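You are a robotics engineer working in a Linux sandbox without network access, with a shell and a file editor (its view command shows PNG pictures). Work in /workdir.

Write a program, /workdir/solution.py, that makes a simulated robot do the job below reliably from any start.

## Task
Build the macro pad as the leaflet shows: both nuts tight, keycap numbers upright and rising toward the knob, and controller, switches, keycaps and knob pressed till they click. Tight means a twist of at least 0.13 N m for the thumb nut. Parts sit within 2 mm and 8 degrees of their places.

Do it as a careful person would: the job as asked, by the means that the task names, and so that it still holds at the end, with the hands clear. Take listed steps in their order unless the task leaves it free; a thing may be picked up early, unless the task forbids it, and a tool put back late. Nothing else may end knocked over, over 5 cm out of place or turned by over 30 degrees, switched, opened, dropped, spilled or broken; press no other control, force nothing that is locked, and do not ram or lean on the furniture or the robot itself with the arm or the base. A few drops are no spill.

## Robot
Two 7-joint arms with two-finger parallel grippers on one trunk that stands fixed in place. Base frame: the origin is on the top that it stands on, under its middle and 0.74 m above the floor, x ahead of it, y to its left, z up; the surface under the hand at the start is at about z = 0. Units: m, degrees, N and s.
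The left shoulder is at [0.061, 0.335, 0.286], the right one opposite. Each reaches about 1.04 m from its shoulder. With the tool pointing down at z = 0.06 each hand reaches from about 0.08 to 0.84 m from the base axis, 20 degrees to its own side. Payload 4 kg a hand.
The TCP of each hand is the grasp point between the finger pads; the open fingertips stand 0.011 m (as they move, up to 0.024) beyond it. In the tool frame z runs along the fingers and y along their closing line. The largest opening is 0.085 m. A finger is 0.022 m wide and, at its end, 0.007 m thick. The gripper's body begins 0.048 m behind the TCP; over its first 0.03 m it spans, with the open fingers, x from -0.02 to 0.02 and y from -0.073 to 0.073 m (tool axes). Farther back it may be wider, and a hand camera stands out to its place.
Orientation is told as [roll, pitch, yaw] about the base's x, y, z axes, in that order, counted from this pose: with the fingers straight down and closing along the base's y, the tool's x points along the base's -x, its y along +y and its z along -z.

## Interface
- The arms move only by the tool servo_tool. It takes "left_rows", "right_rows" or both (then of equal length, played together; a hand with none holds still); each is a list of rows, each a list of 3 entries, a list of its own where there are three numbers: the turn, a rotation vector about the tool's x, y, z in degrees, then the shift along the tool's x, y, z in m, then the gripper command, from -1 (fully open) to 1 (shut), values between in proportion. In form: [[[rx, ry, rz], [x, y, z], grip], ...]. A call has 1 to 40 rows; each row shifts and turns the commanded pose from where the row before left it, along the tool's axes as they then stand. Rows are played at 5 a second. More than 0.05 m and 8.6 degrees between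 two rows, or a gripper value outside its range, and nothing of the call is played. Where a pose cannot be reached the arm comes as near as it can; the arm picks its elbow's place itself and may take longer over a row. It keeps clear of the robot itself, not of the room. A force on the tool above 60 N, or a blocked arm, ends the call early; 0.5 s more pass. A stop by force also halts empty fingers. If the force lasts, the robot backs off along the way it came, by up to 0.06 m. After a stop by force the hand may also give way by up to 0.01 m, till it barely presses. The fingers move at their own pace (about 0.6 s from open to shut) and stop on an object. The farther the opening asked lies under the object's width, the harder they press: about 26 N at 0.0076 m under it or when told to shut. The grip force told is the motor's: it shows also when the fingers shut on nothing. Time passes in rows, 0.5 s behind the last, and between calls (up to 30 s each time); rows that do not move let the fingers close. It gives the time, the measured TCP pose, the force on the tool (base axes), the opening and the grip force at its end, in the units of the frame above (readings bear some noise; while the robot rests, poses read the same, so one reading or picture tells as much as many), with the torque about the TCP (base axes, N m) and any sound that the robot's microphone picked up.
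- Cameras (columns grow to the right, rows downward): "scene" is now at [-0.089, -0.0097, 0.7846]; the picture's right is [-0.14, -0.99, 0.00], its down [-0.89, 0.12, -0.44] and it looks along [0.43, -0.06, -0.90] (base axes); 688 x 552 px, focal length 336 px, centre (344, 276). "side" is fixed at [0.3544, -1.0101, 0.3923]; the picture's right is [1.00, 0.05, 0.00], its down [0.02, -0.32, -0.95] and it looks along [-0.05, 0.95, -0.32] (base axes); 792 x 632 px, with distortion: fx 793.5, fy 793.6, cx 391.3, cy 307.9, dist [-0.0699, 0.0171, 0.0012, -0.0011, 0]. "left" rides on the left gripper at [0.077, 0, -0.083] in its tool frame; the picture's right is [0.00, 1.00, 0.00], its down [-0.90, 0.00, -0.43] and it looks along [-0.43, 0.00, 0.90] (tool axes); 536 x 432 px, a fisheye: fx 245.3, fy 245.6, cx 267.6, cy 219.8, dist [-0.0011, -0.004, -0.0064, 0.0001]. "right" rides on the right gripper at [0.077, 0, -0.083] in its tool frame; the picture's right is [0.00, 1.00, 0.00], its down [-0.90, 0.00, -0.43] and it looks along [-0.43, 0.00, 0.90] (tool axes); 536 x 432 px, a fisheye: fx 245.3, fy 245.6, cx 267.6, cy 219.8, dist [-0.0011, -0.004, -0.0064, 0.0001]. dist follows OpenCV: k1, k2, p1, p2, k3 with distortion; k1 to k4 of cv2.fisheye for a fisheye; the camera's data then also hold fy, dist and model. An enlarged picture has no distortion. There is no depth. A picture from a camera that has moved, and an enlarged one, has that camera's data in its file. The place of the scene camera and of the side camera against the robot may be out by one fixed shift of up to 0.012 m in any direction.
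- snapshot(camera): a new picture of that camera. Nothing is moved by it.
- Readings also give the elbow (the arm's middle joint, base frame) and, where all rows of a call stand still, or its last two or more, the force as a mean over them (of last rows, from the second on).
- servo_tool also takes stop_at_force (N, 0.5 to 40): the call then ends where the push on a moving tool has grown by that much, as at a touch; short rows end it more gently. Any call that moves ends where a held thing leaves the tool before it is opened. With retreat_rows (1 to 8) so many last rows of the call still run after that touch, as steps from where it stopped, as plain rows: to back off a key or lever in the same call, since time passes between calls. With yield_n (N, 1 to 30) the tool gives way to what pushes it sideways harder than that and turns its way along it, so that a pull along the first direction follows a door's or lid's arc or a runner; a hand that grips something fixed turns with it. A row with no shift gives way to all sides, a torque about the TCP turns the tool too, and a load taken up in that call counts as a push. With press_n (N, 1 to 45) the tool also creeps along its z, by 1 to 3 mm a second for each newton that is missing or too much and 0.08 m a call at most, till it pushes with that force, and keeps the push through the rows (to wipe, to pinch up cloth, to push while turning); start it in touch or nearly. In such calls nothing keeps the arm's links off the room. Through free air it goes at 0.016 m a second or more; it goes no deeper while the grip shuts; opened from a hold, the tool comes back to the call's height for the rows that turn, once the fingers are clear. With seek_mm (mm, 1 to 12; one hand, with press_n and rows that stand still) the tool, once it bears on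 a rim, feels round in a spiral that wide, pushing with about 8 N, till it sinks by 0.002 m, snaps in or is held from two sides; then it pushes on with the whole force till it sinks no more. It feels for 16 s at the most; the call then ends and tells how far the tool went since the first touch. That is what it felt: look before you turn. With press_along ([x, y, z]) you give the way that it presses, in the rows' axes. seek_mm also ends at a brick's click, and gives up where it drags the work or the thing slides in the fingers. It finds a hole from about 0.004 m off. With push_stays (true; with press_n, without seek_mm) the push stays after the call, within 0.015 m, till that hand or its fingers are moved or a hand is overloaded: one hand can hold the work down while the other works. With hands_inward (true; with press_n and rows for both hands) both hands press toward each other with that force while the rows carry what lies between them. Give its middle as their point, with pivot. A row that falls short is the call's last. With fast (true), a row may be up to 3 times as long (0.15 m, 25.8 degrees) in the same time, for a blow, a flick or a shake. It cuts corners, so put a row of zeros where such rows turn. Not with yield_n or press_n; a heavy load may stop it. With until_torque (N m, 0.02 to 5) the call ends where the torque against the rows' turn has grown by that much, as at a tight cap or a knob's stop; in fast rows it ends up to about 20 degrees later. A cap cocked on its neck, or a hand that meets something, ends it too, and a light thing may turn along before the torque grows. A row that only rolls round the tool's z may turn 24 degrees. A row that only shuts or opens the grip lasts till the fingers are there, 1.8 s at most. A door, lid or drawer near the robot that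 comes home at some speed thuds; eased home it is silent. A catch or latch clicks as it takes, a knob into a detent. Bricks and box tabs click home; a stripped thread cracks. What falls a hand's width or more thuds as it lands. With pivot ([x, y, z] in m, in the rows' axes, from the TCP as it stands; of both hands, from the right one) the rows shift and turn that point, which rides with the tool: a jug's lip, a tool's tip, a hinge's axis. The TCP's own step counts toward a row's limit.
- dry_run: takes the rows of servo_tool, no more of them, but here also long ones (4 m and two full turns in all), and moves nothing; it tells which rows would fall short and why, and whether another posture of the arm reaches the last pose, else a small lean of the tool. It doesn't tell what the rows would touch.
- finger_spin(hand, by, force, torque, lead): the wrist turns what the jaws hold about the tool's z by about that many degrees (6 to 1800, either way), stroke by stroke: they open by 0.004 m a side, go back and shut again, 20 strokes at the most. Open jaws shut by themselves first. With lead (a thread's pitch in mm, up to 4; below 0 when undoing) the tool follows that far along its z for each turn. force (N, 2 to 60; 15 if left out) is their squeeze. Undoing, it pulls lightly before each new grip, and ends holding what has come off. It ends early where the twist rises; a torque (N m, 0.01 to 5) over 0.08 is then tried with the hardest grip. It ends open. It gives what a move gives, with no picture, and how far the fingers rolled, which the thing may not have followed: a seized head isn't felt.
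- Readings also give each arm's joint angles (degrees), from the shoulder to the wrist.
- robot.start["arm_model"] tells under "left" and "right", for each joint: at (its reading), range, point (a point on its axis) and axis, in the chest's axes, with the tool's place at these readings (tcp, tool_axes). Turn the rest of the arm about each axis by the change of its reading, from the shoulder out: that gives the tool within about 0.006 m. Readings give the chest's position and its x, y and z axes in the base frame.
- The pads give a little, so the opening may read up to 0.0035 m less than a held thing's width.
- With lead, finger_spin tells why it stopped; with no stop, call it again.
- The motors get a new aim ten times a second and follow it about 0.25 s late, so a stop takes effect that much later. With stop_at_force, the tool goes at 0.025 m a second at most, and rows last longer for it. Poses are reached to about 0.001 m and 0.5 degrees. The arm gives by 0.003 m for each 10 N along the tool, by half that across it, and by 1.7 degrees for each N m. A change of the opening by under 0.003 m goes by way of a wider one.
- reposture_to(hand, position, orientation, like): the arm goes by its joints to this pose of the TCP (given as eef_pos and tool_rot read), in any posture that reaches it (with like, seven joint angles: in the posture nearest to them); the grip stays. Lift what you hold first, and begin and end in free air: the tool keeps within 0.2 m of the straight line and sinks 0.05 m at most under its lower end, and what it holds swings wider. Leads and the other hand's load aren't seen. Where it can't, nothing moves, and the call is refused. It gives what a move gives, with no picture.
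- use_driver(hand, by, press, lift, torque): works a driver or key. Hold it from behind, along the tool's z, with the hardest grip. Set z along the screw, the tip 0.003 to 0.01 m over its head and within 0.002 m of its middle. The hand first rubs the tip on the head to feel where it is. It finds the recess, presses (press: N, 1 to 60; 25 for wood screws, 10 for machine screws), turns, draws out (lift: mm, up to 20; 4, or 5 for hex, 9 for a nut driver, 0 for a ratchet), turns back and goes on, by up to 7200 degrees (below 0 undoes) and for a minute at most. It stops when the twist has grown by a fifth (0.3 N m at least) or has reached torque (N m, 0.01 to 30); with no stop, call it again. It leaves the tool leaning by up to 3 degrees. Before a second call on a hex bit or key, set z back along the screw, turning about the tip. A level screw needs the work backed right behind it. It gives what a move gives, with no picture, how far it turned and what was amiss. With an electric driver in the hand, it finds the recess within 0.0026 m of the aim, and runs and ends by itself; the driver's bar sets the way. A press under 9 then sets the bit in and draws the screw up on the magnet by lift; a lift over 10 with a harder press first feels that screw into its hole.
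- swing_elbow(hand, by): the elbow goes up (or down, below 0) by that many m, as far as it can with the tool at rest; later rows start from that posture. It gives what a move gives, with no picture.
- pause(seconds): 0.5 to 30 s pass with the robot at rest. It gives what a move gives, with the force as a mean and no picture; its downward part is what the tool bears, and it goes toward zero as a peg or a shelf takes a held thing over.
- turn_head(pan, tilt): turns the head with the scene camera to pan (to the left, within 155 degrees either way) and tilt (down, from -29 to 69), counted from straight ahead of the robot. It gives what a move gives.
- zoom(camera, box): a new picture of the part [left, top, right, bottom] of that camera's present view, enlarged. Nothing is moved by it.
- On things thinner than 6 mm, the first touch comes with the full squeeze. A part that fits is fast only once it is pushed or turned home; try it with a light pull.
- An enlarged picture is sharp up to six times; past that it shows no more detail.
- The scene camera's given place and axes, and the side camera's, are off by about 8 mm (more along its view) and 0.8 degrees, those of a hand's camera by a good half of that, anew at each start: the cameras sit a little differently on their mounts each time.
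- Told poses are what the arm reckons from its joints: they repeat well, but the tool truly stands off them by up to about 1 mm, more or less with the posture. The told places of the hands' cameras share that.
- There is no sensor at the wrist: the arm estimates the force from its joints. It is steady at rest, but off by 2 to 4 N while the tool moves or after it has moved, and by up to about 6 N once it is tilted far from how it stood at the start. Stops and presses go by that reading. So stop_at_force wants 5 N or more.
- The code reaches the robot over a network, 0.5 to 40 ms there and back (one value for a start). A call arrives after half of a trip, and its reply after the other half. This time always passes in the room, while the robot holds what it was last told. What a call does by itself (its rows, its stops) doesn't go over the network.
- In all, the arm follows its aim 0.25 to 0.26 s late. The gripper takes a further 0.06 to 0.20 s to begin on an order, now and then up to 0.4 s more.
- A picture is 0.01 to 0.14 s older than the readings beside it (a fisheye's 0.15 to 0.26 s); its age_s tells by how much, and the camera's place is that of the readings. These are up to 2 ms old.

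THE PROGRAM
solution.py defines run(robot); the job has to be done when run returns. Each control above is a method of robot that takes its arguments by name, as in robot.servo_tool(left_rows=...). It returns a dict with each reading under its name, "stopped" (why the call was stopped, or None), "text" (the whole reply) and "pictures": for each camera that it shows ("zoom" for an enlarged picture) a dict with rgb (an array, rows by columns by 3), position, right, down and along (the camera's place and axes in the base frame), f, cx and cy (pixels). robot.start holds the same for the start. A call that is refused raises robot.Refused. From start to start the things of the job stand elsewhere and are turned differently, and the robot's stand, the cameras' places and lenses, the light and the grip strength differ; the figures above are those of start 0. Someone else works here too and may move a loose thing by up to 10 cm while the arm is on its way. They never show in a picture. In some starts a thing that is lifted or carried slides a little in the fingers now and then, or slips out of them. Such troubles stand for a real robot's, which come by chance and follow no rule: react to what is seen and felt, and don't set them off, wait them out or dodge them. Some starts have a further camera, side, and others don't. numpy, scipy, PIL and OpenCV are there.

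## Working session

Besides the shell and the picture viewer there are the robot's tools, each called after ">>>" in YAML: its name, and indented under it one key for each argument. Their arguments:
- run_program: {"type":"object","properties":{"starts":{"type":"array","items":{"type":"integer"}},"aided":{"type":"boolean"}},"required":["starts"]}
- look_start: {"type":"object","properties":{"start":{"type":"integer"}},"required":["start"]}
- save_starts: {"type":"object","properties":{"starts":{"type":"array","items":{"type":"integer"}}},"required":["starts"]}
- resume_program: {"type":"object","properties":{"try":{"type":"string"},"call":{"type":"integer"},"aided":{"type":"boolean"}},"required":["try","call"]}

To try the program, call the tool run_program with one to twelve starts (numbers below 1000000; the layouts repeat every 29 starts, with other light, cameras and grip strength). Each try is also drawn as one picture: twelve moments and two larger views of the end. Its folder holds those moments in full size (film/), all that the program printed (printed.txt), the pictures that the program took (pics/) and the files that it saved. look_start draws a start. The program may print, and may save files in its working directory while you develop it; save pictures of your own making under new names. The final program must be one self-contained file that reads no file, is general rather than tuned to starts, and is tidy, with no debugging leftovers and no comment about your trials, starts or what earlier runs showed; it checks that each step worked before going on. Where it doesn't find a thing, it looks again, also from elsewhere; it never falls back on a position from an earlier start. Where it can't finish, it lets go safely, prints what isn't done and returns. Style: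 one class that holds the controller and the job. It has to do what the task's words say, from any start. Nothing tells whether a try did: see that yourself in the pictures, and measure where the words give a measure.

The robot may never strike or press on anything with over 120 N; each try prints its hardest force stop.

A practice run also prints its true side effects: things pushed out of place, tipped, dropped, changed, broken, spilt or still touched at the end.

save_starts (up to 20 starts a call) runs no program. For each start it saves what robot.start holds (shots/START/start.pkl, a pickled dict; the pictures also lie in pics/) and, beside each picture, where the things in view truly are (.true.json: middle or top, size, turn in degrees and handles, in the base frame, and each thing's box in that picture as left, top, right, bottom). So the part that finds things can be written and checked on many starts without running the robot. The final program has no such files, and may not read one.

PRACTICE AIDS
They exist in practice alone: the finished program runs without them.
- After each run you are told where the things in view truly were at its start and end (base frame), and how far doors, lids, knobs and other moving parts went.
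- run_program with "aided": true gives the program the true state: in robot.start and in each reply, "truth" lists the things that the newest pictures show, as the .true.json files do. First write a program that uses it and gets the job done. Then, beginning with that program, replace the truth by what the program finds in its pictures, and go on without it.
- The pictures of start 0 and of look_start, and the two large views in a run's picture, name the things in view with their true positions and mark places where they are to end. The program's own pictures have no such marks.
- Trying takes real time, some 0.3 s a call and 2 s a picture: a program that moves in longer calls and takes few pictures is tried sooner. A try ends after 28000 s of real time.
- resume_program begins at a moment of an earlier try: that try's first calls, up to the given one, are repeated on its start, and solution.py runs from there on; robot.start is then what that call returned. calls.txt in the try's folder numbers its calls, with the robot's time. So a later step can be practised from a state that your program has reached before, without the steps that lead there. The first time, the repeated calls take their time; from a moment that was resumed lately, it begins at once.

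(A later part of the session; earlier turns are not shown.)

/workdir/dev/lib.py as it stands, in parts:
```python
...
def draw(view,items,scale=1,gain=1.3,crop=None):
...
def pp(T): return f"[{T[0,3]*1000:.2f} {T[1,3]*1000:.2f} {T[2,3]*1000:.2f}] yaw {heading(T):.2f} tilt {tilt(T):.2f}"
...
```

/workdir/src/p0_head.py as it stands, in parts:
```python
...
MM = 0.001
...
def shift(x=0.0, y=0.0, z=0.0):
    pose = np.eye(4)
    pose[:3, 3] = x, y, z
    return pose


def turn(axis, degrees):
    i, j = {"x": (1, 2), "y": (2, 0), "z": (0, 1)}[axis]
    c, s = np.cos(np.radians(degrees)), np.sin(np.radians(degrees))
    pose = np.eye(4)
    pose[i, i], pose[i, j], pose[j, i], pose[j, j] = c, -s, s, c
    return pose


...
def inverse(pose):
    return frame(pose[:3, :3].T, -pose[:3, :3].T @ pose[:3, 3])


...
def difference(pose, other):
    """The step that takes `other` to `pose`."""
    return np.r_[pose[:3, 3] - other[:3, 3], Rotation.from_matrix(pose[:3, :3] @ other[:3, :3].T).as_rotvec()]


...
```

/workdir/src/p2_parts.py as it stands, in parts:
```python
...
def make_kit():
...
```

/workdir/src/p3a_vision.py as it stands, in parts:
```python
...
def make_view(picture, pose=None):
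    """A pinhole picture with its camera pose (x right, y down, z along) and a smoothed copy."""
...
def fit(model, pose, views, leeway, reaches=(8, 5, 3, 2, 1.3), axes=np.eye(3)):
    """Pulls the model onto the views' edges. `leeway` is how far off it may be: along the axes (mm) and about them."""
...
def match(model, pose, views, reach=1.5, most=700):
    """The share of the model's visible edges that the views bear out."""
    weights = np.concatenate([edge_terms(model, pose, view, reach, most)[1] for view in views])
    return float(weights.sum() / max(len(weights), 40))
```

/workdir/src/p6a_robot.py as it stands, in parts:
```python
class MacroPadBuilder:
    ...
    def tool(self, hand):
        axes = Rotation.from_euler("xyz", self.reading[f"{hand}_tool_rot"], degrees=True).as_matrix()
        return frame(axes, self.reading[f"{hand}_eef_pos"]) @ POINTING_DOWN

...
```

```bash
cd /workdir && cat src/p6b*.py src/p6c*.py
```

```text
    # ------------------------------------------------------------ looking

    def look(self, hand, point, zoom):
        """An enlarged picture from the hand's camera, centred on a point."""
        if not self.at_rest:
            self.call("pause", seconds=0.5)
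            self.at_rest = True
        tool, lens = self.tool(hand), self.lenses[hand]
        x, y, z = apply(inverse(tool @ CAMERA @ self.mount[hand]), point)
        size = np.array(lens["rgb"].shape[1::-1])
        half = size / 2 / zoom
        middle = (lens["cx"], lens["cy"]) + lens["f"] * np.arctan2(np.hypot(x, y), z) * unit(np.array([x, y]))
        middle = np.clip(middle, half, size - half)
        box = np.round(np.r_[middle - half, middle + half]).astype(int).tolist()
        picture = self.call("zoom", camera=hand, box=box)["pictures"]["zoom"]
        view = make_view(picture, camera_pose(picture) @ self.mount[hand])
        view.covers = [(fingers_shape(self.width(hand)), tool)]
        return view

    def calibrate(self, hand):
        """Finds where the hand's camera truly sits, from how it sees the finger pads."""
        self.set_opening(hand, 0.028)
        for _ in range(3):
            self.mount[hand] = np.eye(4)
            view = self.look(hand, apply(self.tool(hand), [0, 0, 0.004]), 3.2)
            view.covers, view.pose = [], inverse(self.tool(hand)) @ view.pose
            pads = pads_shape(self.width(hand))
            offsets = itertools.product(np.arange(-9, 9.1, 1), np.arange(-9, 9.1, 1), (-8, 0, 8))
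            starts = [shift(*CAMERA[:3, :3] @ offset * MM) for offset in offsets]
            starts.sort(key=lambda start: -match(pads, start, [view], 5, 120))
            poses = [fit(pads, start, [view], (4, 4, 4, 0.4, 0.4, 0.4), (6, 4, 2, 1.3)) for start in starts[:25]]
            pose = max(poses, key=lambda pose: match(pads, pose, [view]))
            dev.show(f"pads_{hand}", view, [(pads, pose)], match(pads, pose, [view]), difference(pose, np.eye(4))[:3] / MM)  #dev
            if match(pads, pose, [view]) > 0.6:
                self.mount[hand] = inverse(view.pose) @ inverse(pose) @ view.pose
                return
            self.glide(hand, self.aim[hand] @ turn("z", -20))
        raise RuntimeError(f"the {hand} camera does not make out the fingers")

    def survey(self):
        """Looks over the table with the head's camera; the first time, it also measures the room."""
        for hand in HANDS:
            self.park(hand)
        self.call("turn_head", pan=0, tilt=66)
        self.call("pause", seconds=0.5)
        whole = add_tints(make_view(self.call("snapshot", camera="scene")["pictures"]["scene"]))
        if not self.surveys:
            self.furniture = measure_room(whole)
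            self.update_room()
        self.surveys, self.visited = [whole], []
        for x, y in itertools.product((0.14, 0.46), (-0.42, 0, 0.42)):
            corners = project(whole, [(x + a * 0.18, y + b * 0.24, 0) for a in (-1, 1) for b in (-1, 1)])
            box = np.clip(np.r_[corners.min(0), corners.max(0)], 0, np.tile(whole.size, 2)).round().astype(int)
            picture = self.call("zoom", camera="scene", box=box.tolist())["pictures"]["zoom"]
            self.surveys.append(add_tints(make_view(picture)))
        for view in self.surveys:
            view.pose = self.scene_error @ view.pose

    def in_plain_sight(self, place, view):
        """Whether neither the robot nor the furniture stands between a place and the camera."""
        ray = np.linspace(place, view.pose[:3, 3], 60)[:40]
        return place[0] > -0.08 and gaps(self.room, ray).min() > 0.004

    def sightings(self, part, views, least):
        """Spots in the views where the part may lie, the likeliest first."""
        known = [apply(self.pad @ seat, other.middle) for other, seat in self.fitted if not other.long]
        known += [place for name, place in self.visited if name in (part.name, None)]
        found = []
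        for view in views:
            found += [spot for spot in spots(part, view) if spot.score > least and self.in_plain_sight(spot.place, view)]
        result = []
        for spot in sorted(found, key=lambda spot: -spot.score):
            if part.long or all(np.linalg.norm((spot.place - place)[:2]) > 0.017 for place in known):
                known.append(spot.place)
                result.append(spot)
        return result

    def hover(self, place, height, hands):
        """Brings a camera over a place, at about that height, and tells whose it is."""
        options = []
        for hand, yaw, lean, off in itertools.product(hands, range(0, 360, 30), (0, 20, -20), (10, 35)):
            tool = upright_tool((0, 0, 0), yaw, lean)
            sight = apply(tool @ turn("y", -off), UP)
            tool = shift(*(place - sight * height - apply(tool, CAMERA[:3, 3]))) @ tool
            column = self.column(hand, tool, self.width(hand), 0, self.held[hand])
            if column is not None:
                cost = self.effort(column) + 0.01 * (abs(lean) + abs(off - lean - 10)) + 1.5 * hands.index(hand)
                options.append((cost, column))
        for _, column in sorted(options, key=lambda option: option[0])[:3]:
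            if self.enter(column):
                return column.hand
        return None

    def hands_for(self, *places):
        """Both hands, first the one that reaches the places more easily."""
        def trouble(hand):
            spans = [np.linalg.norm((place - shoulder(hand))[:2]) for place in places]
            return sum(max(0.27 - span, 0) + 2 * max(span - 0.68, 0) + 0.02 * span for span in spans) \
                + 0.01 * self.is_parked(hand)
        return sorted(HANDS, key=trouble)

    def inspect(self, part, place, hands):
        """Looks for the part at a place, and round it; gives its pose and the wide view, or None."""
        hand = self.hover(place, 0.33 if part.long else 0.2, hands)
        if hand is None:
            return None
        wide = add_tints(self.look(hand, place, 2))
        self.surveys.append(wide)
        options = self.sightings(part, [wide], 0.25)
        options.sort(key=lambda spot: 4 * np.linalg.norm(spot.place - place) - spot.score)
        for spot in options[:3]:
            if np.linalg.norm(spot.place - place) > 0.14:
                continue
            close = wide if part.long else self.look(hand, spot.place, 6)
            found = recognise(part, spot, wide, close)
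            dev.show(part.name, close, [(part.model, found.pose)], found.edges, found.colours, spot.score, dev.pp(found.pose))  #dev
            if found.edges > part.clear and found.colours > 0.25:
                found.view, found.hand, found.read = wide, hand, False
                if part.legend and tilt(found.pose) < 45:
                    found.pose, lead = read_legend(found.pose, close)
                    dev.note("legend", lead, dev.pp(found.pose))  #dev
                    found.read = lead > 0.1
                return found
            self.visited.append((part.name, spot.place))
        return None

    def find(self, part, near=None, seat=None):
        """Finds the part: near where it last was, where the pictures show its colour, then from place to place."""
        def try_at(place):
            found = self.inspect(part, place, self.hands_for(place, place if seat is None else seat[:3, 3]))
            self.visited += [] if found else [(part.name, place)]
            return found

        def try_sightings(views, least, most):
            for _ in range(most):
                options = self.sightings(part, views, least)
                if part.long:
                    tried = [place for name, place in self.visited if name == part.name]
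                    options = [spot for spot in options
                               if all(np.linalg.norm(spot.place - place) > 0.03 for place in tried)]
                if not options:
                    return None
                found = try_at(options[0].place)
                if found:
                    return found
            return None

        found = near is not None and try_at(np.r_[near[:2], 0.01])
        found = found or try_sightings(self.surveys[:1] if part.long else self.surveys[1:7], part.faint, 3)
        if not found:
            self.survey()
            found = try_sightings(self.surveys[:1] if part.long else self.surveys[1:7], part.faint, 3)
        for x, y in () if found else SEARCH_PLACES:
            place = np.array([x, y, 0.01])
            hand = self.hover(place, 0.34, self.hands_for(place))
            found = hand and try_sightings([add_tints(self.look(hand, place, 2))], 0.8 * part.faint, 2)
            if found:
                break
        if not found:
            raise RuntimeError(f"the {part.name} is nowhere to be seen")
        return found

    # ------------------------------------------------------------ planning

    def known_column(self, memo, hand, bottom, opening, rise, load=None):
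        """As `column`, but tool poses that differ by only a few mm share one answer."""
        key = (hand, load is None, *np.round(bottom[:3, :3].ravel() * 30), *np.round(bottom[:3, 3] * 3))
        if key not in memo:
            memo[key] = self.column(hand, bottom, opening, rise, load)
        return memo[key]

    def seating(self, hand, load, seat, memo=None, after=None):
        """The best way to bring a held part to its seat: the column, the part's turn, and where to let go."""
        part, best = load.part, None
        fingers = fingers_shape(load.width + 4 * MM).points
        fingers = fingers[fingers[:, 2] > -0.005]
        for by in [0] if part.legend else range(0, 360, part.likeness):
            tool = seat @ turn("z", by) @ inverse(load.pose)
            if tilt(tool) < (177 if part is self.kit.nut else 130):
                continue
            arguments = hand, self.pad @ tool, load.width, part.entry + 0.009, load
            column = self.column(*arguments) if memo is None else self.known_column(memo, *arguments)
            if column is None:
                continue
            cost = column.cost + 0.002 * np.abs(column.joints - (self.joints(hand) if after is None else after)).max()
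            if best is not None and cost >= best.cost:
                continue
            for height in np.arange(0, part.slack + 0.1 * MM, 0.5 * MM):
                gap = gaps(self.assembly, apply(raised(tool, height), fingers)).min()
                if gap > 0.3 * MM:
                    beside = gaps(self.assembly, apply(raised(tool, height + 1.5 * MM), fingers)).min()
                    cost += 0.3 * max(1.5 - beside / MM, 0)
                    if best is None or cost < best.cost:
                        best = Record(column=column, target=seat @ turn("z", by), height=height, cost=cost)
                    break
        return best

    def plan_grasp(self, part, found, seat):
        """The best grip on a part; with a seat, one from which it can be set in without being put down."""
        options = list(grasps(part, found.pose, seat is not None))
        if part is self.kit.nut and seat is not None:
            options = [grasp for grasp in options if abs(grasp.lean) < 2 and abs(grasp.offset) < MM]
        if not options:
            return None
        firmest = max(grasp.hold for grasp in options)
        for grasp in options:
            grasp.opening = grasp.width + (0.014 if part.long else 0.009)
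            grasp.cost = (2 * (1 - grasp.hold / firmest) + 0.03 * abs(grasp.offset) / MM + 0.02 * max(-grasp.lean, 0)
                          + 0.005 * abs(grasp.lean) + 4 * crowding(part, found.pose, grasp.tool, grasp.opening, found.view))
            if seat is not None:
                grasp.cost += 0.02 * abs(grasp.slant) + 0.02 * max(-grasp.slant, 0)
            else:
                grasp.cost += 0.03 * self.righted(part, inverse(grasp.tool) @ found.pose)[0][0]
            grasp.cost += 1.5 * sum(np.linalg.norm(grasp.tool - tool) < 0.3 for tool in self.failed_grasps)
        memo, best = {}, None
        for grasp in sorted(options, key=lambda grasp: grasp.cost):
            if best is not None and grasp.cost + 0.1 > best.cost:
                break
            load = Record(part=part, pose=inverse(grasp.tool) @ found.pose, width=grasp.width)
            for hand in HANDS:
                column = self.known_column(memo, hand, grasp.tool, grasp.opening, 0.025)
                if column is None:
                    continue
                cost = grasp.cost + self.effort(column) + 0.2 * (hand != found.hand)
                if best is not None and cost >= best.cost:
                    continue
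                way = Record(cost=0) if seat is None else self.seating(hand, load, seat, memo, column.joints)
                if way is not None and (best is None or cost + way.cost < best.cost):
                    exact = self.column(hand, grasp.tool, grasp.opening, 0.025)
                    best = Record(grasp=grasp, column=exact, load=load, cost=cost + way.cost) if exact else best
        return best

    def righted(self, part, grip):
        """The tool's leans for putting a held part down, with how far from lying well it then is; the best first."""
        calm = 31.3 if part is self.kit.switch else 0
        return sorted((abs(tilt(upright_tool((0, 0, 0), 0, lean) @ grip) - calm) + 0.02 * abs(lean), lean)
                      for lean in range(-36, 59, 2))

    # ------------------------------------------------------------ picking up and putting down

    def measure_held(self, hand, views=None):
        """Measures the held part anew in the fingers; tells whether it is still there."""
        load, tool = self.held[hand], self.tool(hand)
        part = load.part
        if self.width(hand) < 0.55 * load.width:
            self.held[hand] = None
            return False
        pose = tool @ load.pose
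        if views is None:
            places = [apply(pose, (x * MM, y * MM, 0)) for x, y in STUDS] if part.long else [apply(pose, part.middle)]
            views = [self.look(hand, place, 3 if part.long else 6) for place in places]
        leeway = (5, 1, 4, 6, 4, 1) if part.long else (3, 0.6, 3, 2, 10, 2)
        best = fit(part.model, pose, views, leeway, (12, 8, 5, 3, 2, 1.3), tool[:3, :3])
        if match(part.model, best, views) < part.clear + 0.1:
            turns = [turn("x", by) for by in (-16, -8, 0, 8, 16)] if part.long else [turn("y", by) for by in (-30, -15, 0, 15, 30)]
            centre = shift(*apply(load.pose, [0, 0, part.band.mean()]))
            starts = [tool @ shift(x * MM, 0, z * MM) @ centre @ turned @ inverse(centre) @ load.pose
                      for x in (-6, -3, 0, 3, 6) for z in (-3, 0, 3) for turned in turns]
            starts.sort(key=lambda start: -match(part.model, start, views, 8, 150))
            poses = [fit(part.model, start, views, leeway, (12, 8, 5, 3, 2, 1.3), tool[:3, :3]) for start in starts[:15]]
            best = max(poses + [best], key=lambda pose: match(part.model, pose, views))
        load.clear = match(part.model, best, views)
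        change = difference(inverse(tool) @ best, load.pose)
        dev.show("held", views[0], [(part.model, best)], load.clear, change[:3] / MM, np.degrees(change[3:]), self.width(hand))  #dev
        if load.clear > 0.7 * part.clear:
            load.pose = inverse(tool) @ best
        return True

    def pick_up(self, part, found, plan):
        """Takes a second, close look at the part, grips it and lifts it; tells whether it is in the hand."""
        grasp, column, load = plan.grasp, plan.column, plan.load
        hand = column.hand
        dev.note("grasp", hand, grasp.kind, grasp.offset, grasp.hold, grasp.cost, plan.cost, column.gap, np.round(column.joints))  #dev
        if not self.enter(column):
            self.failed_grasps.append(grasp.tool)
            return False
        self.opening[hand] = grasp.opening
        self.glide(hand, column.near, 0.08)
        view = self.look(hand, apply(found.pose, part.middle), 2.2 if part.long else 6)
        leeway = (3, 3, 3, 2, 2, 2) if part.long else (2, 2, 2, 1, 1, 3)
        pose = fit(part.model, found.pose, [view], leeway, (8, 5, 3, 2, 1.3) if part.long else (24, 14, 8, 5, 3, 2, 1.3))
        dev.show("close", view, [(part.model, pose)], match(part.model, pose, [view]), dev.pp(pose))  #dev
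        if match(part.model, pose, [view]) < part.clear:
            self.leave(hand, 0)
            return False
        centre = apply(inverse(found.pose), apply(grasp.tool, [0, 0, finger_reach(grasp.width)]))
        turned = np.degrees(difference(pose, found.pose)[5]) * (not part.round)
        goal = shift(*apply(pose, centre)) @ turn("z", turned) @ shift(*-apply(found.pose, centre)) @ grasp.tool
        on_table = apply(pose, [0, 0, part.band[1]])[2] < 4 * MM or part.long and tilt(pose) > 3
        self.nudge(hand, raised(goal, 0.012))
        stopped = self.glide(hand, raised(goal, -4 * MM * on_table), 0.012, stop_at_force=6)
        short = self.tool(hand)[2, 3] - goal[2, 3]
        dev.note("down", stopped, difference(self.tool(hand), goal)[:3] / MM, self.reading[f"{hand}_wrist_force"])  #dev
        if stopped and short > max(part.band[1] - part.lowest - 1.5 * MM, 2 * MM):
            self.failed_grasps.append(grasp.tool)
            self.leave(hand)
            return False
        self.set_opening(hand, 0)
        load.pose = inverse(self.tool(hand)) @ pose
        load.pose[1, 3] -= apply(load.pose, [0, 0, part.band.mean()])[1]
        self.held[hand] = load
        dev.note("shut", self.width(hand), self.reading[f"{hand}_grasp_force"], self.reading[f"{hand}_wrist_force"])  #dev
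        self.glide(hand, raised(self.aim[hand], 0.012), 0.04)
        self.leave(hand, 0.013)
        if self.measure_held(hand):
            return True
        self.failed_grasps.append(grasp.tool)
        return False

    def let_go(self, hand):
        self.set_opening(hand, self.width(hand) + 7 * MM)
        self.held[hand] = None

    def put_down(self, hand):
        """Lays the held part on a free stretch of the table, as upright as can be; tells where."""
        load = self.held[hand]
        part = load.part
        plan = ground_plan(self.surveys[0], 0, 4 * MM)
        bare = np.uint8((unlike(plan.tint, "wood") < 0.5) & plan.shown)
        room = cv2.distanceTransform(bare, cv2.DIST_L2, 3) * 4 * MM
        corner, outline = plan.places[0, 0, :2], apply(load.pose, part.model.points[::7])
        places = plan.places[::5, ::5][room[::5, ::5] > 0.025]
        merit = np.linalg.norm(places - (0.33, 0, 0), axis=1) - 3 * np.minimum(room[::5, ::5][room[::5, ::5] > 0.025], 0.06)
        for (_, lean), place in itertools.product(self.righted(part, load.pose)[:30:6], places[np.argsort(merit)][:150]):
            columns = []
            for yaw in range(0, 360, 30):
                tool = upright_tool(place, yaw, lean)
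                tips = [(x, 0, finger_reach(load.width)) for x in (-0.011, 0.011)]
                tool = raised(tool, 0.3 * MM - apply(tool, np.vstack([apply(load.pose, part.model.corners), tips]))[:, 2].min())
                cells = np.clip(((apply(tool, outline)[:, :2] - corner) / (4 * MM)).astype(int), 0, np.array(room.shape) - 1)
                if room[tuple(cells.T)].min() > 0.012:
                    columns.append(self.column(hand, tool, load.width + 0.01, 0.025, load))
            columns = sorted((column for column in columns if column), key=self.effort)
            if columns and self.enter(columns[0]):
                self.glide(hand, columns[0].near, 0.08)
                self.glide(hand, raised(columns[0].bottom, -1 * MM), 0.015, stop_at_force=6)
                self.let_go(hand)
                self.leave(hand)
                return place
        raise RuntimeError(f"there is no free place to put the {part.name} down")
```

```bash
cd /workdir && cat src/p6d*.py; cat dev/hooks.py dev/exp.py build.py dev/lib.py mont.py
```

```text
    # ------------------------------------------------------------ the pad

    def note_fitted(self, part, seat):
        self.fitted.append((part, seat))
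        self.update_assembly()

    def update_assembly(self):
        pieces = list(self.kit.base.model.pieces)
        for part, seat in self.fitted:
            pieces += placed(part.model.pieces, seat)
        self.assembly = edge_model(pieces, 0.8)

    def find_pad(self):
        """Finds the base with all that is on it."""
        whole = Record(**{**vars(self.kit.base), "model": self.assembly})
        if self.fitted:
            whole.colours = ("dark", "yellow", "green", "grey")
        found = self.find(whole, None if self.pad is None else self.pad[:3, 3])
        self.pad = fit(self.assembly, shift(*found.pose[:2, 3]) @ turn("z", heading(found.pose)), [found.view],
                       (3, 3, 0.7, 0.1, 0.1, 2))

    def correct_scene_camera(self):
        """Shifts what the head's camera saw by as much as it is out at the base."""
        seen = [fit(self.assembly, shift(x, y) @ self.pad, self.surveys[:1], (10, 10, 0.01, 0.01, 0.01, 1), (4, 3, 2, 1.3))
                for x, y in itertools.product(np.arange(-0.024, 0.025, 0.008), repeat=2)]
        seen = max(seen, key=lambda pose: match(self.assembly, pose, self.surveys[:1]))
        self.scene_error = shift(*(self.pad - seen)[:2, 3])
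        for view in self.surveys[:7]:
            view.pose = self.scene_error @ view.pose
        self.update_room()
        dev.note("scene error", self.scene_error[:2, 3] / MM)  #dev

    def measure_pad(self, hand, views):
        """Measures the pad anew in views from close by; tells whether it is still where it was."""
        load = self.held[hand]
        for view in views:
            view.covers = view.covers[:1] + ([(load.part.model, self.tool(hand) @ load.pose)] if load else [])
        pose = fit(self.assembly, self.pad, views, (1.5, 1.5, 0.8, 0.15, 0.15, 0.4), (20, 12, 8, 5, 3, 2, 1.3))
        clear = match(self.assembly, pose, views)
        dev.show("pad", views[0], [(self.assembly, pose)], clear, difference(pose, self.pad)[:3] / MM, dev.pp(pose))  #dev
        if clear > 0.45:
            self.pad = pose
        return clear > 0.45

    # ------------------------------------------------------------ setting parts in

    def set_in(self, hand, seat):
        """Carries the held part to its seat and lowers it in as far as it goes lightly; tells whether it went in."""
        load = self.held[hand]
        part = load.part
        way = self.seating(hand, load, seat)
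        if way is None or not self.enter(way.column) or self.width(hand) < 0.55 * load.width:
            return False
        dev.note("seating", way.cost, way.height, way.column.gap, np.round(way.column.joints), tilt(way.column.bottom))  #dev

        def tool_at(height):
            if part.round:
                pose = self.tool(hand) @ load.pose
                way.target = seat @ turn("z", heading(inverse(self.pad) @ pose))
            return self.pad @ raised(way.target, height) @ inverse(load.pose)

        for attempt in range(4):
            above = tool_at(part.entry + (0.014 if part.long else 0.009))
            if part.long:
                sides = [above @ shift(y=side * 0.05) for side in (-1, 1)]
                above = max(sides, key=lambda tool: self.clearance(hand, self.joints(hand), tool, load.width, load))
                self.glide(hand, raised(above, 0.025))
            self.glide(hand, above, 0.08)
            if part.long:
                between = (above[:3, 3] - tool_at(0.012)[:3, 3]) / 2
                views = [self.look(hand, apply(self.pad, (x * MM, y * MM, 0.025)) + between, 2.8) for x, y in STUDS]
            else:
                views = [self.look(hand, apply(self.pad @ seat, (0, 0, part.entry + 0.005)), 4.5)]
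            if not self.measure_held(hand, views):
                return False
            if not self.measure_pad(hand, views):
                self.leave(hand)
                self.find_pad()
                return self.set_in(hand, seat)
            if part.long:
                self.glide(hand, tool_at(part.entry + 0.014))
            self.nudge(hand, tool_at(part.entry + 2.5 * MM))
            stopped = self.glide(hand, tool_at(way.height - 1 * MM), 0.01, stop_at_force=7)
            left = (inverse(self.pad @ way.target) @ self.tool(hand) @ load.pose)[:3, 3]
            dev.note("set in", stopped, left / MM, self.reading[f"{hand}_wrist_force"], self.reading["text"][-200:] if "ound" in self.reading["text"] else "")  #dev
            dev.peek(self, hand, "in", apply(self.pad @ seat, (0, 0, 0.004)))  #dev
            if left[2] < part.started:
                return True
            self.glide(hand, raised(self.aim[hand], 0.006), 0.04)
        self.leave(hand)
        return False

    def install(self, part, seat):
        """Fetches a part and fixes it in its seat, starting over whenever a step does not work out."""
        near, self.failed_grasps = None, []
        for _ in range(8):
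            found = self.find(part, near, self.pad @ seat)
            near = found.pose[:3, 3]
            direct = tilt(found.pose) < 45 and (found.read or not part.legend)
            plan = direct and self.plan_grasp(part, found, seat)
            direct = bool(plan)
            plan = plan or self.plan_grasp(part, found, None)
            if plan is None:
                raise RuntimeError(f"the {part.name} lies where the fingers cannot get at it")
            if not self.pick_up(part, found, plan):
                continue
            self.visited.append((None, near))
            hand = plan.column.hand
            if direct and self.set_in(hand, seat) and self.fasten(hand, part, seat):
                return
            if self.held[hand] and self.measure_held(hand):
                near = self.put_down(hand)
            else:
                near = self.tool(hand)[:3, 3]
            self.visited = [(name, place) for name, place in self.visited if np.linalg.norm((place - near)[:2]) > 0.03]
        raise RuntimeError(f"the {part.name} would not go into its place")

    def fasten(self, hand, part, seat):
        return dev.fasten(self, hand, part, seat)

    def steps(self):
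        kit = self.kit
        parts = [kit.board, kit.plate, kit.nut, kit.controller, kit.switch, *kit.caps, kit.knob]
        return [(part, seat) for part in parts for seat in part.seats]

    def build(self):
        if self.pad is None:
            for hand in HANDS:
                self.park(hand)
                self.calibrate(hand)
            self.survey()
            self.update_assembly()
            self.find_pad()
            self.correct_scene_camera()
        for part, seat in self.steps()[len(self.fitted):]:
            dev.checkpoint(self, part)  #dev
            self.install(part, seat)
        dev.checkpoint(self, None)  #dev


def run(robot):
    builder = MacroPadBuilder(robot)
    dev.restore(builder)  #dev
    try:
        builder.build()
    except (RuntimeError, robot.Refused) as trouble:
        print("Not finished:", trouble)
# development hooks (exec'd into the dev solution's namespace)
import pickle,os,sys,time,json
class Dev:
    n=0; calls=0; log=None; t=0; cfg={}
    def fmt(s,a):
        if isinstance(a,(float,np.floating)): return f"{a:.3f}"
        if isinstance(a,np.ndarray): return '['+' '.join(f"{x:.2f}" if abs(x)<1e4 and x!=int(x) else f"{x:.0f}" for x in a.ravel())+']'
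        if isinstance(a,(tuple,list)): return '('+' '.join(s.fmt(x) for x in a)+')'
        return str(a)
    def note(s,*a):
        if s.log is None: s.log=open('log.txt','w',buffering=1); s.t0=time.time()
        print(f"c{s.calls} t{s.t:.0f} r{time.time()-s.t0:.0f}",*map(s.fmt,a),file=s.log)
    def pp(s,T): return f"[{T[0,3]*1000:.1f} {T[1,3]*1000:.1f} {T[2,3]*1000:.1f}] yaw {heading(T):.1f} tilt {tilt(T):.1f}"
    def called(s,b,control,args,reply):
        s.calls+=1; s.t=reply.get('t',s.t)
        txt=reply.get('text','')
        extra=[l for l in txt.split('\n') if 'sound' in l.lower() or 'hear' in l.lower()]
        if extra: s.note('SOUND',extra)
        if reply.get('stopped') and 'stop_at_force' not in args: s.note('STOP',control,reply['stopped'])
    def show(s,name,view,items,*a):
        s.n+=1; name=f"{s.calls:03d}_{name.replace(' ','')}"; s.note(name,*a); os.makedirs('dbg',exist_ok=True)
        im=np.clip(view.rgb[:,:,::-1]*1.35,0,255).astype(np.uint8).copy()
        for model,pose in items:
            idx,px,n=visible_edges(model,pose,view,900)
            if not len(idx): continue
            o,c=nearest_edges(view,px,n,1.5); w=c*np.exp(-0.5*(o/1.5)**2)
            for p,k in zip(px,w): cv2.circle(im,(int(round(p[0]*8)),int(round(p[1]*8))),6,(255,255,0) if k>0.4 else (255,0,255),-1,cv2.LINE_AA,3)
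        cv2.imwrite(f'dbg/{name}.jpg',im)
        pickle.dump(dict(png=cv2.imencode('.jpg',view.rgb,[1,97])[1],pose=view.pose,f=view.f,centre=view.centre,poses=[p for _,p in items],covers=[p for _,p in view.covers],width=s.b.reading['left_width'],width_r=s.b.reading['right_width']),open(f'dbg/{name}.pkl','wb'))
    def peek(s,b,hand,name,point):
        if s.cfg.get('peek'): s.show(name,b.look(hand,point,5),[])
    def state(s,b):
        d={k:v for k,v in vars(b).items() if k not in('robot','reading','kit','assembly','room','fitted')}
        d['fitted']=[(p.name,seat) for p,seat in b.fitted]
        d['surveys']=[Record(rgb=v.rgb,pose=v.pose,f=v.f,centre=v.centre) for v in b.surveys[:7]]
        return d
    def checkpoint(s,b,part):
        s.note('=====',len(b.fitted),part and part.name)
        if s.cfg.get('save',True): pickle.dump(s.state(b),open(f'state_{s.calls}.pkl','wb'))
        if len(b.fitted)>=s.cfg.get('until',99): raise RuntimeError('until')
    def restore(s,b):
        s.b=b; s.cfg=json.load(open('/workdir/dev/cfg.json'))
        if b.robot.start['t']>0:
            d=pickle.load(open(s.cfg['state'],'rb')); s.calls=int(s.cfg['state'].split('_')[-1][:-4])
            parts={p.name:p for p,_ in b.steps()}
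            d['fitted']=[(parts[n],seat) for n,seat in d['fitted']]
            d['surveys']=[add_tints(make_view(dict(rgb=v.rgb,f=v.f,cx=v.centre[0]+.5,cy=v.centre[1]+.5),v.pose)) for v in d['surveys']]
            vars(b).update(d); b.update_room(); b.update_assembly()
dev=Dev()
if os.path.exists('/workdir/dev/exp.py'): exec(open('/workdir/dev/exp.py').read())
def _fasten(b,hand,part,seat):
    if part.long:
        b.let_go(hand); b.leave(hand); b.note_fitted(part,seat)
        views=[b.look(hand,apply(b.pad,(x*MM,y*MM,0.02)),4) for x,y in STUDS]
        b.measure_pad(hand,views)
        T=fit(part.model,b.pad@seat,views,(1,1,1,1,1,1)); dev.show('check',views[1],[(part.model,T)],match(part.model,T,views),dev.pp(inverse(b.pad)@T))
        return True
    raise RuntimeError('stop here')
dev.fasten=_fasten
import sys,glob,json,re
src=''.join(open(f).read() for f in sorted(glob.glob('/workdir/src/p*.py')))
if sys.argv[1:2]==['final']:
    src=''.join(l for l in src.splitlines(True) if not l.rstrip().endswith('#dev'))
else:
    cfg=dict(a.split('=') for a in sys.argv[1:]); cfg={k:(v if k=='state' else json.loads(v)) for k,v in cfg.items()}
    json.dump(cfg,open('/workdir/dev/cfg.json','w'))
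    hooks=open('/workdir/dev/hooks.py').read()
    src=src.replace("def run(robot):",hooks+"\n\ndef run(robot):")
open('/workdir/solution.py','w').write(src); compile(src,'solution.py','exec'); print(len(src.splitlines()),'lines')
import sys,glob,pickle
sys.path.insert(0,'/workdir')
from mont import mont
for _f in sorted(glob.glob('/workdir/src/p[0-5]*.py')): exec(compile(open(_f).read(),_f,'exec'))
np.set_printoptions(precision=3,suppress=True,linewidth=170)
def draw(view,items,scale=1,gain=1.3,crop=None):
    im=np.clip(view.rgb[:,:,::-1]*float(gain),0,255).astype(np.uint8)
    im=cv2.resize(im,None,fx=scale,fy=scale,interpolation=cv2.INTER_CUBIC)
    for model,pose in items:
        idx,px,n=visible_edges(model,pose,view,3000)
        if not len(idx): continue
        o,c=nearest_edges(view,px,n,1.5); w=c*np.exp(-0.5*(o/1.5)**2)
        for p,k in zip(px,w):
            q=(p+0.5)*scale-0.5
            cv2.circle(im,(int(round(q[0]*8)),int(round(q[1]*8))),6,(255,255,0) if k>0.4 else (255,0,255),-1,cv2.LINE_AA,3)
    if crop is not None:
        c=((project(view,items[0][1][:3,3]))*scale).astype(int); c=np.clip(c,crop//2,np.array(im.shape[1::-1])-crop//2)
        im=im[c[1]-crop//2:c[1]+crop//2,c[0]-crop//2:c[0]+crop//2]
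    return im
def pp(T): return f"[{T[0,3]*1000:.2f} {T[1,3]*1000:.2f} {T[2,3]*1000:.2f}] yaw {heading(T):.2f} tilt {tilt(T):.2f}"
def bundle(build,dims,free,pose,pics,cams,fitcam=False,reaches=(12,8,5,3,2,1.5,1.2),vs=(0.3,0.03),lee=(50,50,50,50,50,50),dsig=1.0,covers=None):
    """joint fit: pose, dims, camera offsets (cams[hand] 4x4 in camera frame), per-view wobble"""
    views=[make_view(p) for p in pics]; told=[v.pose.copy() for v in views]
    if covers:
        for v,p in zip(views,pics): v.covers=covers(p)
    hands=['left','right']; nv=len(views); nd=len(free); N=6+nd+12+6*nv
    wob=np.zeros((nv,6)); d0=dict(dims); dims=dict(dims); pose0=pose.copy()
    for reach in reaches:
        for it in range(4):
            m=build(dims); dm=[]
            for k in free:
                for eps in (1e-4,-1e-4):
                    m2=build({**dims,k:dims[k]+eps})
                    if m2.points.shape==m.points.shape: break
                dm.append((m2.points-m.points)/eps)
            H=np.zeros((N,N)); g=np.zeros(N)
            pr=np.r_[np.array(lee[:3])*MM,np.radians(lee[3:]),[dsig]*nd,([5e-3]*3+[0.01]*3 if fitcam else [1e-8]*6)*2,([vs[0]*MM]*3+[np.radians(vs[1])]*3)*nv]**-2.0
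            cur=np.r_[difference(pose,pose0),[dims[k]-d0[k] for k in free],difference(cams['left'],np.eye(4)),difference(cams['right'],np.eye(4)),wob.ravel()]
            if not fitcam: cur[6+nd:18+nd]=0
            H+=np.diag(pr); g-=pr*cur; sc=[]
            for i,(v,p) in enumerate(zip(views,pics)):
                v.pose=moved(told[i]@cams[p['hand']],wob[i])
                idx,_,_=visible_edges(m,pose,v)
                o,w,J,P=edge_terms(m,pose,v,reach); sc.append(w.mean()); w=w/(4*reach**2)
                A=np.zeros((len(o),N)); A[:,:6]=J
                for j in range(nd): A[:,6+j]=np.sum(J[:,:3]*(dm[j][idx]@pose[:3,:3].T),1)
                Jc=-np.c_[J[:,:3],np.cross(P-v.pose[:3,3],J[:,:3])]
                A[:,18+nd+6*i:24+nd+6*i]=Jc
                R=told[i][:3,:3]; k=6+nd+6*hands.index(p['hand'])
                A[:,k:k+3]=Jc[:,:3]@R; A[:,k+3:k+6]=Jc[:,3:]@R
                H+=A.T@(A*w[:,None]); g+=A.T@(o*w)
            x=np.linalg.solve(H,g); pose=moved(pose,x[:6])
            for j,k in enumerate(free): dims[k]+=x[6+j]
            for j,h in enumerate(hands):
                if fitcam and any(p['hand']==h for p in pics): cams[h]=moved(cams[h],x[6+nd+6*j:12+nd+6*j])
            wob+=x[18+nd:].reshape(nv,6)
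    sd=np.sqrt(np.diag(np.linalg.inv(H)))
    print('pose',pp(pose),'scores',np.array(sc))
    print('  '.join(f"{k}={dims[k]:.2f}({sd[6+j]:.2f})" for j,k in enumerate(free)))
    if fitcam:
        for h in hands: d=difference(cams[h],np.eye(4)); print(h,d[:3]*1000,np.degrees(d[3:]))
    print('wobble mm',np.abs(wob[:,:3]).max(0)*1000)
    return pose,dims,views,build(dims)
import sys,cv2,numpy as np
def mont(files,out,cols=3,scale=1.0,label=True):
    ims=[cv2.imread(f) if isinstance(f,str) else f for f in files]
    if scale!=1: ims=[cv2.resize(i,None,fx=scale,fy=scale,interpolation=cv2.INTER_AREA if scale<1 else cv2.INTER_CUBIC) for i in ims]
    h=max(i.shape[0] for i in ims); w=max(i.shape[1] for i in ims)
    rows=(len(ims)+cols-1)//cols
    M=np.zeros((rows*h,cols*w,3),np.uint8)
    for k,i in enumerate(ims):
        i=i.copy()
        if label and isinstance(files[k],str): cv2.putText(i,files[k].split('/')[-1][:-4],(3,12),0,0.45,(0,255,255),1)
        M[k//cols*h:k//cols*h+i.shape[0],k%cols*w:k%cols*w+i.shape[1]]=i
    cv2.imwrite(out,M)
if __name__=='__main__':
    mont(sys.argv[4:],sys.argv[1],int(sys.argv[2]),float(sys.argv[3]))
```

```bash
cd /workdir && head -80 runs/007_start2/log.txt | cut -c1-220; cat runs/007_start2/printed.txt | head -20
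```

```text
c4 t6 r0 004_pads_left 0.858 [3.58 3.14 -2.84]
c8 t14 r7 008_pads_right 0.850 [-0.67 3.69 1.92]
c20 t23 r19 020_base 0.843 0.680 0.761 [269.7 -30.5 0.7] yaw -89.2 tilt 0.3
c20 t23 r21 scene error [7.15 -3.20]
c20 t23 r21 ===== 0 board
c23 t29 r26 023_board 0.781 0.646 0.642 [390.1 79.4 10.7] yaw -90.4 tilt 0.5
c23 t29 r26 grasp right (90 89.629 0) 0.002 0.746 0.078 0.634 0.023 [83 57 63 86 -52 70 78]
c28 t36 r32 028_close 0.865 [389.8 79.0 11.8] yaw -90.4 tilt 0.2
c30 t39 r34 down None [-0.55 0.41 -0.29] (0.800 0.400 -0.700)
c31 t40 r35 shut 0.044 28.500 (0.900 -0.100 -0.400)
c36 t43 r41 036_held 0.692 [-0.01 -0.25 0.61] [-0.27 -0.17 0.04] 0.044
c38 t48 r46 seating 0.119 0.000 0.022 [55 26 -0 118 0 36 35] 179.838
c43 t51 r53 043_held 0.292 [3.29 -0.25 1.86] [11.12 4.26 -2.49] 0.044
c43 t51 r53 043_pad 0.770 [-1.01 -0.83 0.11] [268.7 -31.3 0.4] yaw -89.3 tilt 0.0
c46 t57 r61 set in stopped in row 8 (right hand): the force on the tool changed by as much as was asked; the commanded pose now lies on the row's line, as far along as the tool got [0.08 0.07 8.43] (0.100 -0.800 0.900) 
c48 t58 r63 048_in
c53 t62 r68 053_pad 0.088 [3.53 -0.27 -0.74] [272.3 -31.6 -0.4] yaw -89.3 tilt 0.0
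c53 t62 r68 053_check 0.102 [0.3 -1.0 16.1] yaw -0.5 tilt 0.6
c53 t62 r68 ===== 1 plate
c56 t66 r73 056_plate 0.964 0.629 0.615 [353.2 -164.3 12.0] yaw -90.8 tilt 1.1
c56 t66 r73 grasp right (90 89.216 0) -0.002 0.402 0.448 0.600 0.025 [29 23 -0 124 0 33 60]
c60 t71 r76 060_close 0.973 [353.3 -164.9 11.8] yaw -90.8 tilt 0.3
c65 t76 r79 down None [0.04 -0.32 0.13] (0.600 0.600 -1.900)
c66 t77 r91 shut 0.044 29.000 (0.900 0.700 -0.900)
c71 t80 r154 071_held 0.919 [0.94 0.05 -0.36] [0.36 -0.02 -0.01] 0.044
c72 t82 r157 seating 0.056 0.000 0.024 [55 25 -0 119 1 35 35] 179.614
c77 t85 r164 077_held 0.944 [-0.07 -0.38 -0.11] [-0.15 -0.04 -0.06] 0.044
c77 t85 r164 077_pad 0.139 [1.52 0.50 0.39] [270.3 -30.8 0.8] yaw -89.6 tilt 0.1
c81 t90 r171 081_base 0.343 0.338 0.357 [254.8 -33.4 -1.8] yaw -80.5 tilt 19.6
c81 t90 r171 081_base 0.327 0.059 0.355 [236.1 -26.2 19.1] yaw -119.7 tilt 25.7
c81 t90 r172 081_base 0.272 0.057 0.342 [289.0 -83.8 14.3] yaw 57.5 tilt 10.4
c84 t95 r180 084_base 0.124 -0.050 0.313 [402.9 44.4 26.3] yaw 81.7 tilt 10.6
c84 t95 r181 084_base 0.247 0.113 0.315 [430.0 60.5 10.9] yaw 61.6 tilt 18.4
c84 t95 r181 084_base 0.318 0.016 0.314 [348.8 75.4 13.7] yaw -118.8 tilt 26.3
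c87 t100 r190 087_base 0.345 0.126 0.450 [380.7 -261.5 11.4] yaw 61.4 tilt 23.1
c87 t100 r191 087_base 0.339 0.004 0.377 [319.1 -211.7 13.0] yaw -119.4 tilt 25.3
c87 t100 r191 087_base 0.178 0.113 0.284 [328.7 -152.5 10.3] yaw -39.4 tilt 14.2
c90 t105 r198 090_base 0.346 0.127 0.433 [380.5 -189.9 11.9] yaw 61.4 tilt 23.0
c90 t105 r198 090_base 0.227 0.034 0.341 [315.0 -147.4 13.3] yaw 61.4 tilt 26.5
c90 t105 r199 090_base 0.175 0.120 0.272 [326.3 -88.1 1.6] yaw -36.5 tilt 1.6
c103 t117 r222 103_base 0.253 0.195 0.382 [265.2 -32.3 3.5] yaw -76.2 tilt 5.8
c103 t117 r222 103_base 0.402 0.079 0.370 [311.4 -58.8 14.1] yaw -0.6 tilt 26.6
c103 t117 r222 103_base 0.290 0.058 0.383 [319.8 17.3 13.5] yaw 177.0 tilt 11.7
c114 t142 r265 114_base 0.343 0.146 0.494 [238.1 215.1 14.8] yaw 121.6 tilt 23.9
c114 t142 r265 114_base 0.325 -0.002 0.381 [159.3 193.7 7.6] yaw -57.3 tilt 29.9
c114 t142 r265 114_base 0.197 -0.391 0.270 [163.8 290.8 10.2] yaw -150.2 tilt 29.3
c117 t146 r272 117_base 0.256 0.037 0.505 [348.9 120.6 10.9] yaw 88.2 tilt 15.1
c117 t146 r272 117_base 0.222 -0.127 0.470 [346.1 174.9 18.5] yaw -88.3 tilt 14.5
c117 t146 r273 117_base 0.303 0.059 0.341 [270.6 129.9 18.0] yaw -85.7 tilt 30.2
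c127 t162 r301 127_base 0.361 0.460 0.498 [254.7 -34.1 -0.7] yaw -78.9 tilt 5.7
c127 t162 r302 127_base 0.675 0.716 0.465 [255.7 -33.4 -5.9] yaw -81.2 tilt 30.1
c129 t171 r315 seating 0.142 0.000 0.025 [56 25 -0 121 0 34 42] 179.736
c134 t174 r323 134_held 0.931 [-0.28 0.24 0.47] [-0.07 0.04 0.04] 0.044
c134 t174 r323 134_pad 0.171 [-2.55 -0.42 -0.25] [253.2 -34.6 -0.6] yaw -81.0 tilt 0.0
c138 t178 r331 138_base 0.190 0.112 0.387 [286.1 -28.5 4.0] yaw -80.4 tilt 3.8
c138 t178 r331 138_base 0.313 0.081 0.334 [222.3 -27.2 13.9] yaw -120.4 tilt 24.7
c138 t178 r332 138_base 0.348 0.155 0.358 [276.4 -88.3 15.3] yaw 59.1 tilt 24.5
c151 t193 r361 151_base 0.259 0.200 0.384 [263.1 -32.6 2.4] yaw -77.5 tilt 6.6
c151 t193 r362 151_base 0.399 0.074 0.387 [311.5 -60.1 14.0] yaw -0.6 tilt 26.3
c151 t193 r362 151_base 0.256 0.189 0.352 [261.3 -32.9 3.1] yaw -74.6 tilt 4.6
c162 t219 r417 162_base 0.330 0.135 0.498 [240.1 217.2 10.7] yaw 121.5 tilt 21.5
c162 t219 r417 162_base 0.327 0.003 0.380 [160.8 195.0 5.8] yaw -57.0 tilt 29.5
c162 t219 r418 162_base 0.217 -0.359 0.271 [123.0 268.1 8.9] yaw -150.9 tilt 32.7
c165 t223 r423 165_base 0.321 0.123 0.525 [360.3 140.9 14.0] yaw 121.3 tilt 22.9
c165 t223 r423 165_base 0.349 0.016 0.303 [288.2 109.0 9.4] yaw -58.0 tilt 28.5
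c165 t223 r424 165_base 0.221 0.067 0.266 [243.2 96.7 12.5] yaw -84.8 tilt 11.6
c175 t239 r444 175_base 0.374 0.494 0.503 [255.7 -34.0 -0.7] yaw -79.6 tilt 9.0
c175 t239 r444 175_base 0.679 0.709 0.457 [255.6 -33.5 -6.2] yaw -81.2 tilt 30.0
c177 t247 r455 seating 0.142 0.000 0.025 [56 25 -0 121 0 34 42] 179.785
c182 t250 r459 182_held 0.931 [0.49 0.05 0.02] [0.08 -0.04 -0.05] 0.044
c182 t250 r459 182_pad 0.179 [-2.71 -0.11 0.08] [253.1 -34.9 -0.1] yaw -81.1 tilt 0.0
c186 t255 r466 186_base 0.212 0.118 0.385 [278.0 -36.3 14.5] yaw 105.0 tilt 10.1
c186 t255 r467 186_base 0.328 0.081 0.337 [222.9 -27.9 17.3] yaw -120.5 tilt 26.1
c186 t255 r467 186_base 0.304 0.128 0.358 [275.5 -87.8 18.0] yaw 59.1 tilt 20.3
c199 t269 r489 199_base 0.272 0.204 0.383 [265.2 -31.7 3.0] yaw -76.5 tilt 11.4
c199 t269 r489 199_base 0.259 0.191 0.358 [262.0 -32.9 3.2] yaw -74.5 tilt 5.7
c199 t269 r489 199_base 0.400 0.078 0.385 [311.8 -59.8 14.0] yaw -0.6 tilt 26.5
c210 t294 r524 210_base 0.326 0.128 0.494 [241.9 217.4 9.5] yaw 121.1 tilt 20.7
c210 t294 r524 210_base 0.321 0.009 0.375 [167.0 188.6 7.8] yaw -59.5 tilt 25.1
c210 t294 r524 210_base 0.199 -0.395 0.268 [169.3 293.0 15.3] yaw -149.9 tilt 28.9
Not finished: the left arm finds no way to its parking place
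```

```bash
cd /workdir && python3 mont.py /tmp/m.png 3 0.9 runs/007_start2/dbg/{028_close,036_held,043_held,043_pad,048_in,053_pad}.jpg
```

```text
(no output)
```

View /tmp/m.png

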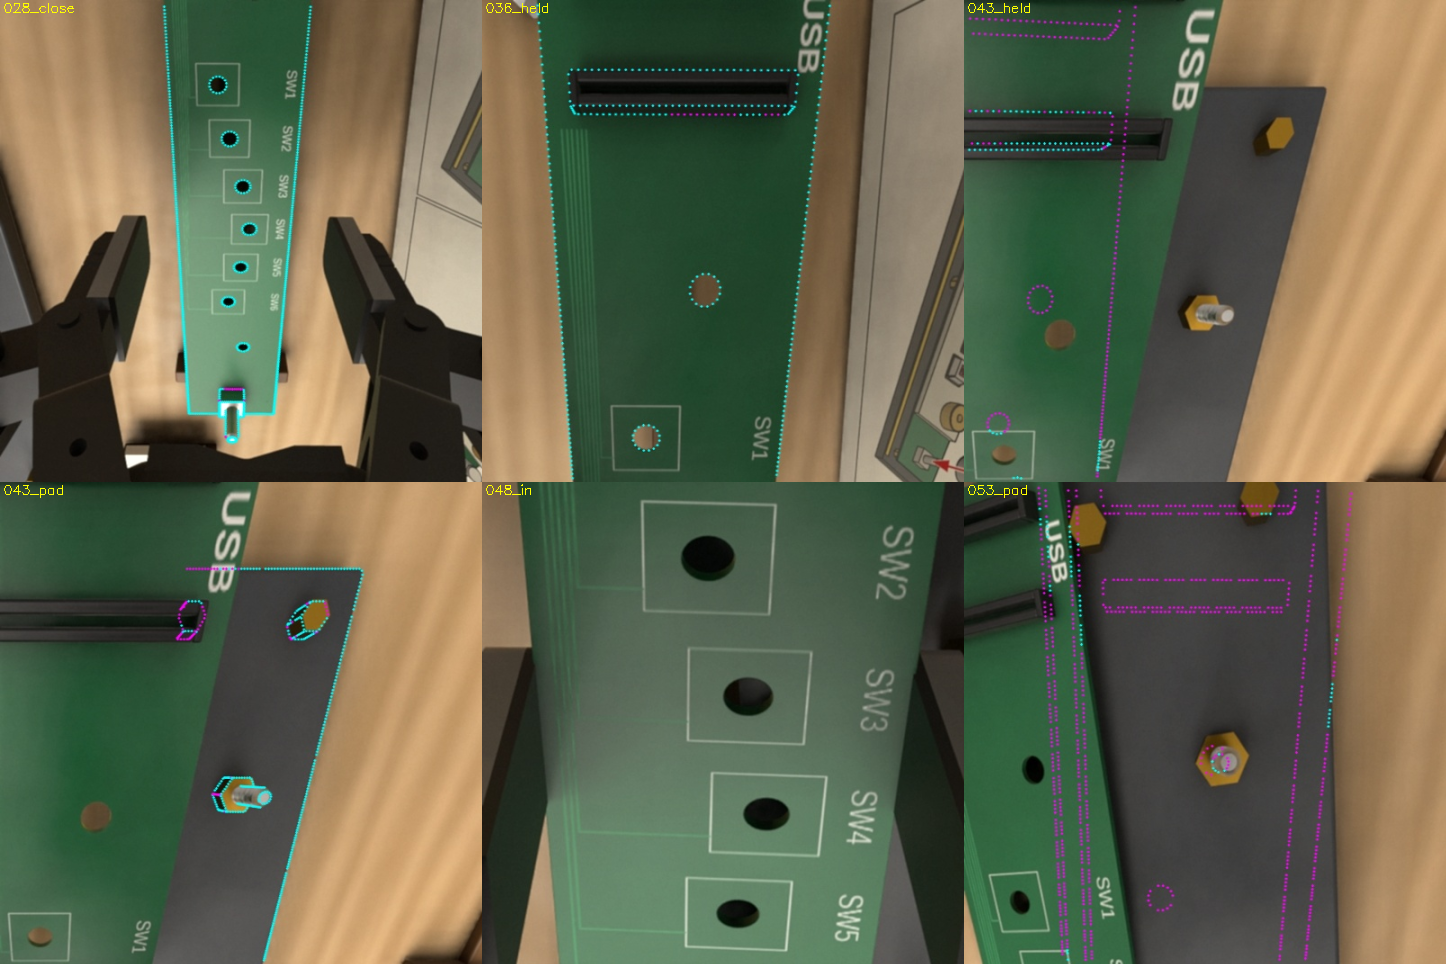

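```bash
cd /workdir && cat >> dev/lib.py <<'EOF'
def load_dbg(path):
    d=pickle.load(open(path,'rb')); rgb=cv2.imdecode(d['png'],1)
    v=make_view(dict(rgb=rgb,f=d['f'],cx=d['centre'][0]+.5,cy=d['centre'][1]+.5),d['pose']); return v,d
EOF
cat > /tmp/t.py <<'EOF'
exec(open('/workdir/dev/lib.py').read())
kit=make_kit(); part=kit.board
v0,d0=load_dbg('runs/007_start2/dbg/036_held.pkl'); v,d=load_dbg('runs/007_start2/dbg/043_held.pkl')
grip=inverse(d0['covers'][0])@d0['poses'][0]; tool=d['covers'][0]
print(pp(grip))
res=[]
for x in range(-12,13,4):
  for ry in range(-12,13,3):
    for z in (-6,0,6):
      s=tool@shift(x*MM,0,z*MM)@turn('y',ry)@grip
      p=fit(part.model,s,[v],(8,1,8,6,8,2),(12,8,5,3,2,1.3),tool[:3,:3]); res.append((match(part.model,p,[v]),p))
res.sort(key=lambda r:-r[0])
for m,p in res[:5]:
    dd=difference(inverse(tool)@p,grip); print(m,dd[:3]*1000,np.degrees(dd[3:]))
cv2.imwrite('/tmp/a.png',draw(v,[(part.model,res[0][1])]))
EOF
python3 /tmp/t.py; sed -n 30,50p runs/007_start2/calls.txt | cut -c1-250; ls runs/007_start2/pics | head -50
```

```text
[-1.93 -0.25 18.30] yaw 179.96 tilt 179.83
0.7093925920478058 [-0.138  0.03  -0.962] [ 0.306 14.424  0.244]
0.7054877782072038 [-0.118  0.068 -0.896] [ 0.367 14.453  0.221]
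0.7053465000745031 [-0.116  0.07  -0.888] [ 0.371 14.459  0.219]
0.7052110066060061 [-0.109  0.076 -0.862] [ 0.383 14.472  0.215]
0.7052049604718342 [-0.111  0.075 -0.873] [ 0.375 14.465  0.216]
30 38.7 s servo_tool
31 40.1 s servo_tool
32 41.0 s servo_tool
33 42.2 s servo_tool
34 43.2 s pause
35 43.2 s zoom
36 43.3 s zoom
37 45.7 s reposture_to
38 47.6 s reposture_to
39 48.7 s servo_tool
40 49.6 s servo_tool
41 50.6 s pause
42 50.6 s zoom
43 50.6 s zoom
44 54.2 s servo_tool
45 55.1 s servo_tool
46 57.2 s servo_tool
47 58.2 s pause
48 58.2 s zoom
49 59.6 s servo_tool
50 60.7 s servo_tool
000_left.json
000_left.png
000_right.json
000_right.png
000_scene.json
000_scene.png
000_side.json
000_side.png
005_zoom.json
005_zoom.png
010_zoom.json
010_zoom.png
014_scene.json
014_scene.png
015_zoom.json
015_zoom.png
016_zoom.json
016_zoom.png
017_zoom.json
017_zoom.png
018_zoom.json
018_zoom.png
019_zoom.json
019_zoom.png
020_zoom.json
020_zoom.png
024_zoom.json
024_zoom.png
028_zoom.json
028_zoom.png
034_zoom.json
034_zoom.png
042_zoom.json
042_zoom.png
043_zoom.json
043_zoom.png
050_zoom.json
050_zoom.png
051_zoom.json
051_zoom.png
057_zoom.json
057_zoom.png
062_zoom.json
062_zoom.png
063_zoom.json
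063_zoom.png
067_zoom.json
067_zoom.png
072_zoom.json
072_zoom.png
```

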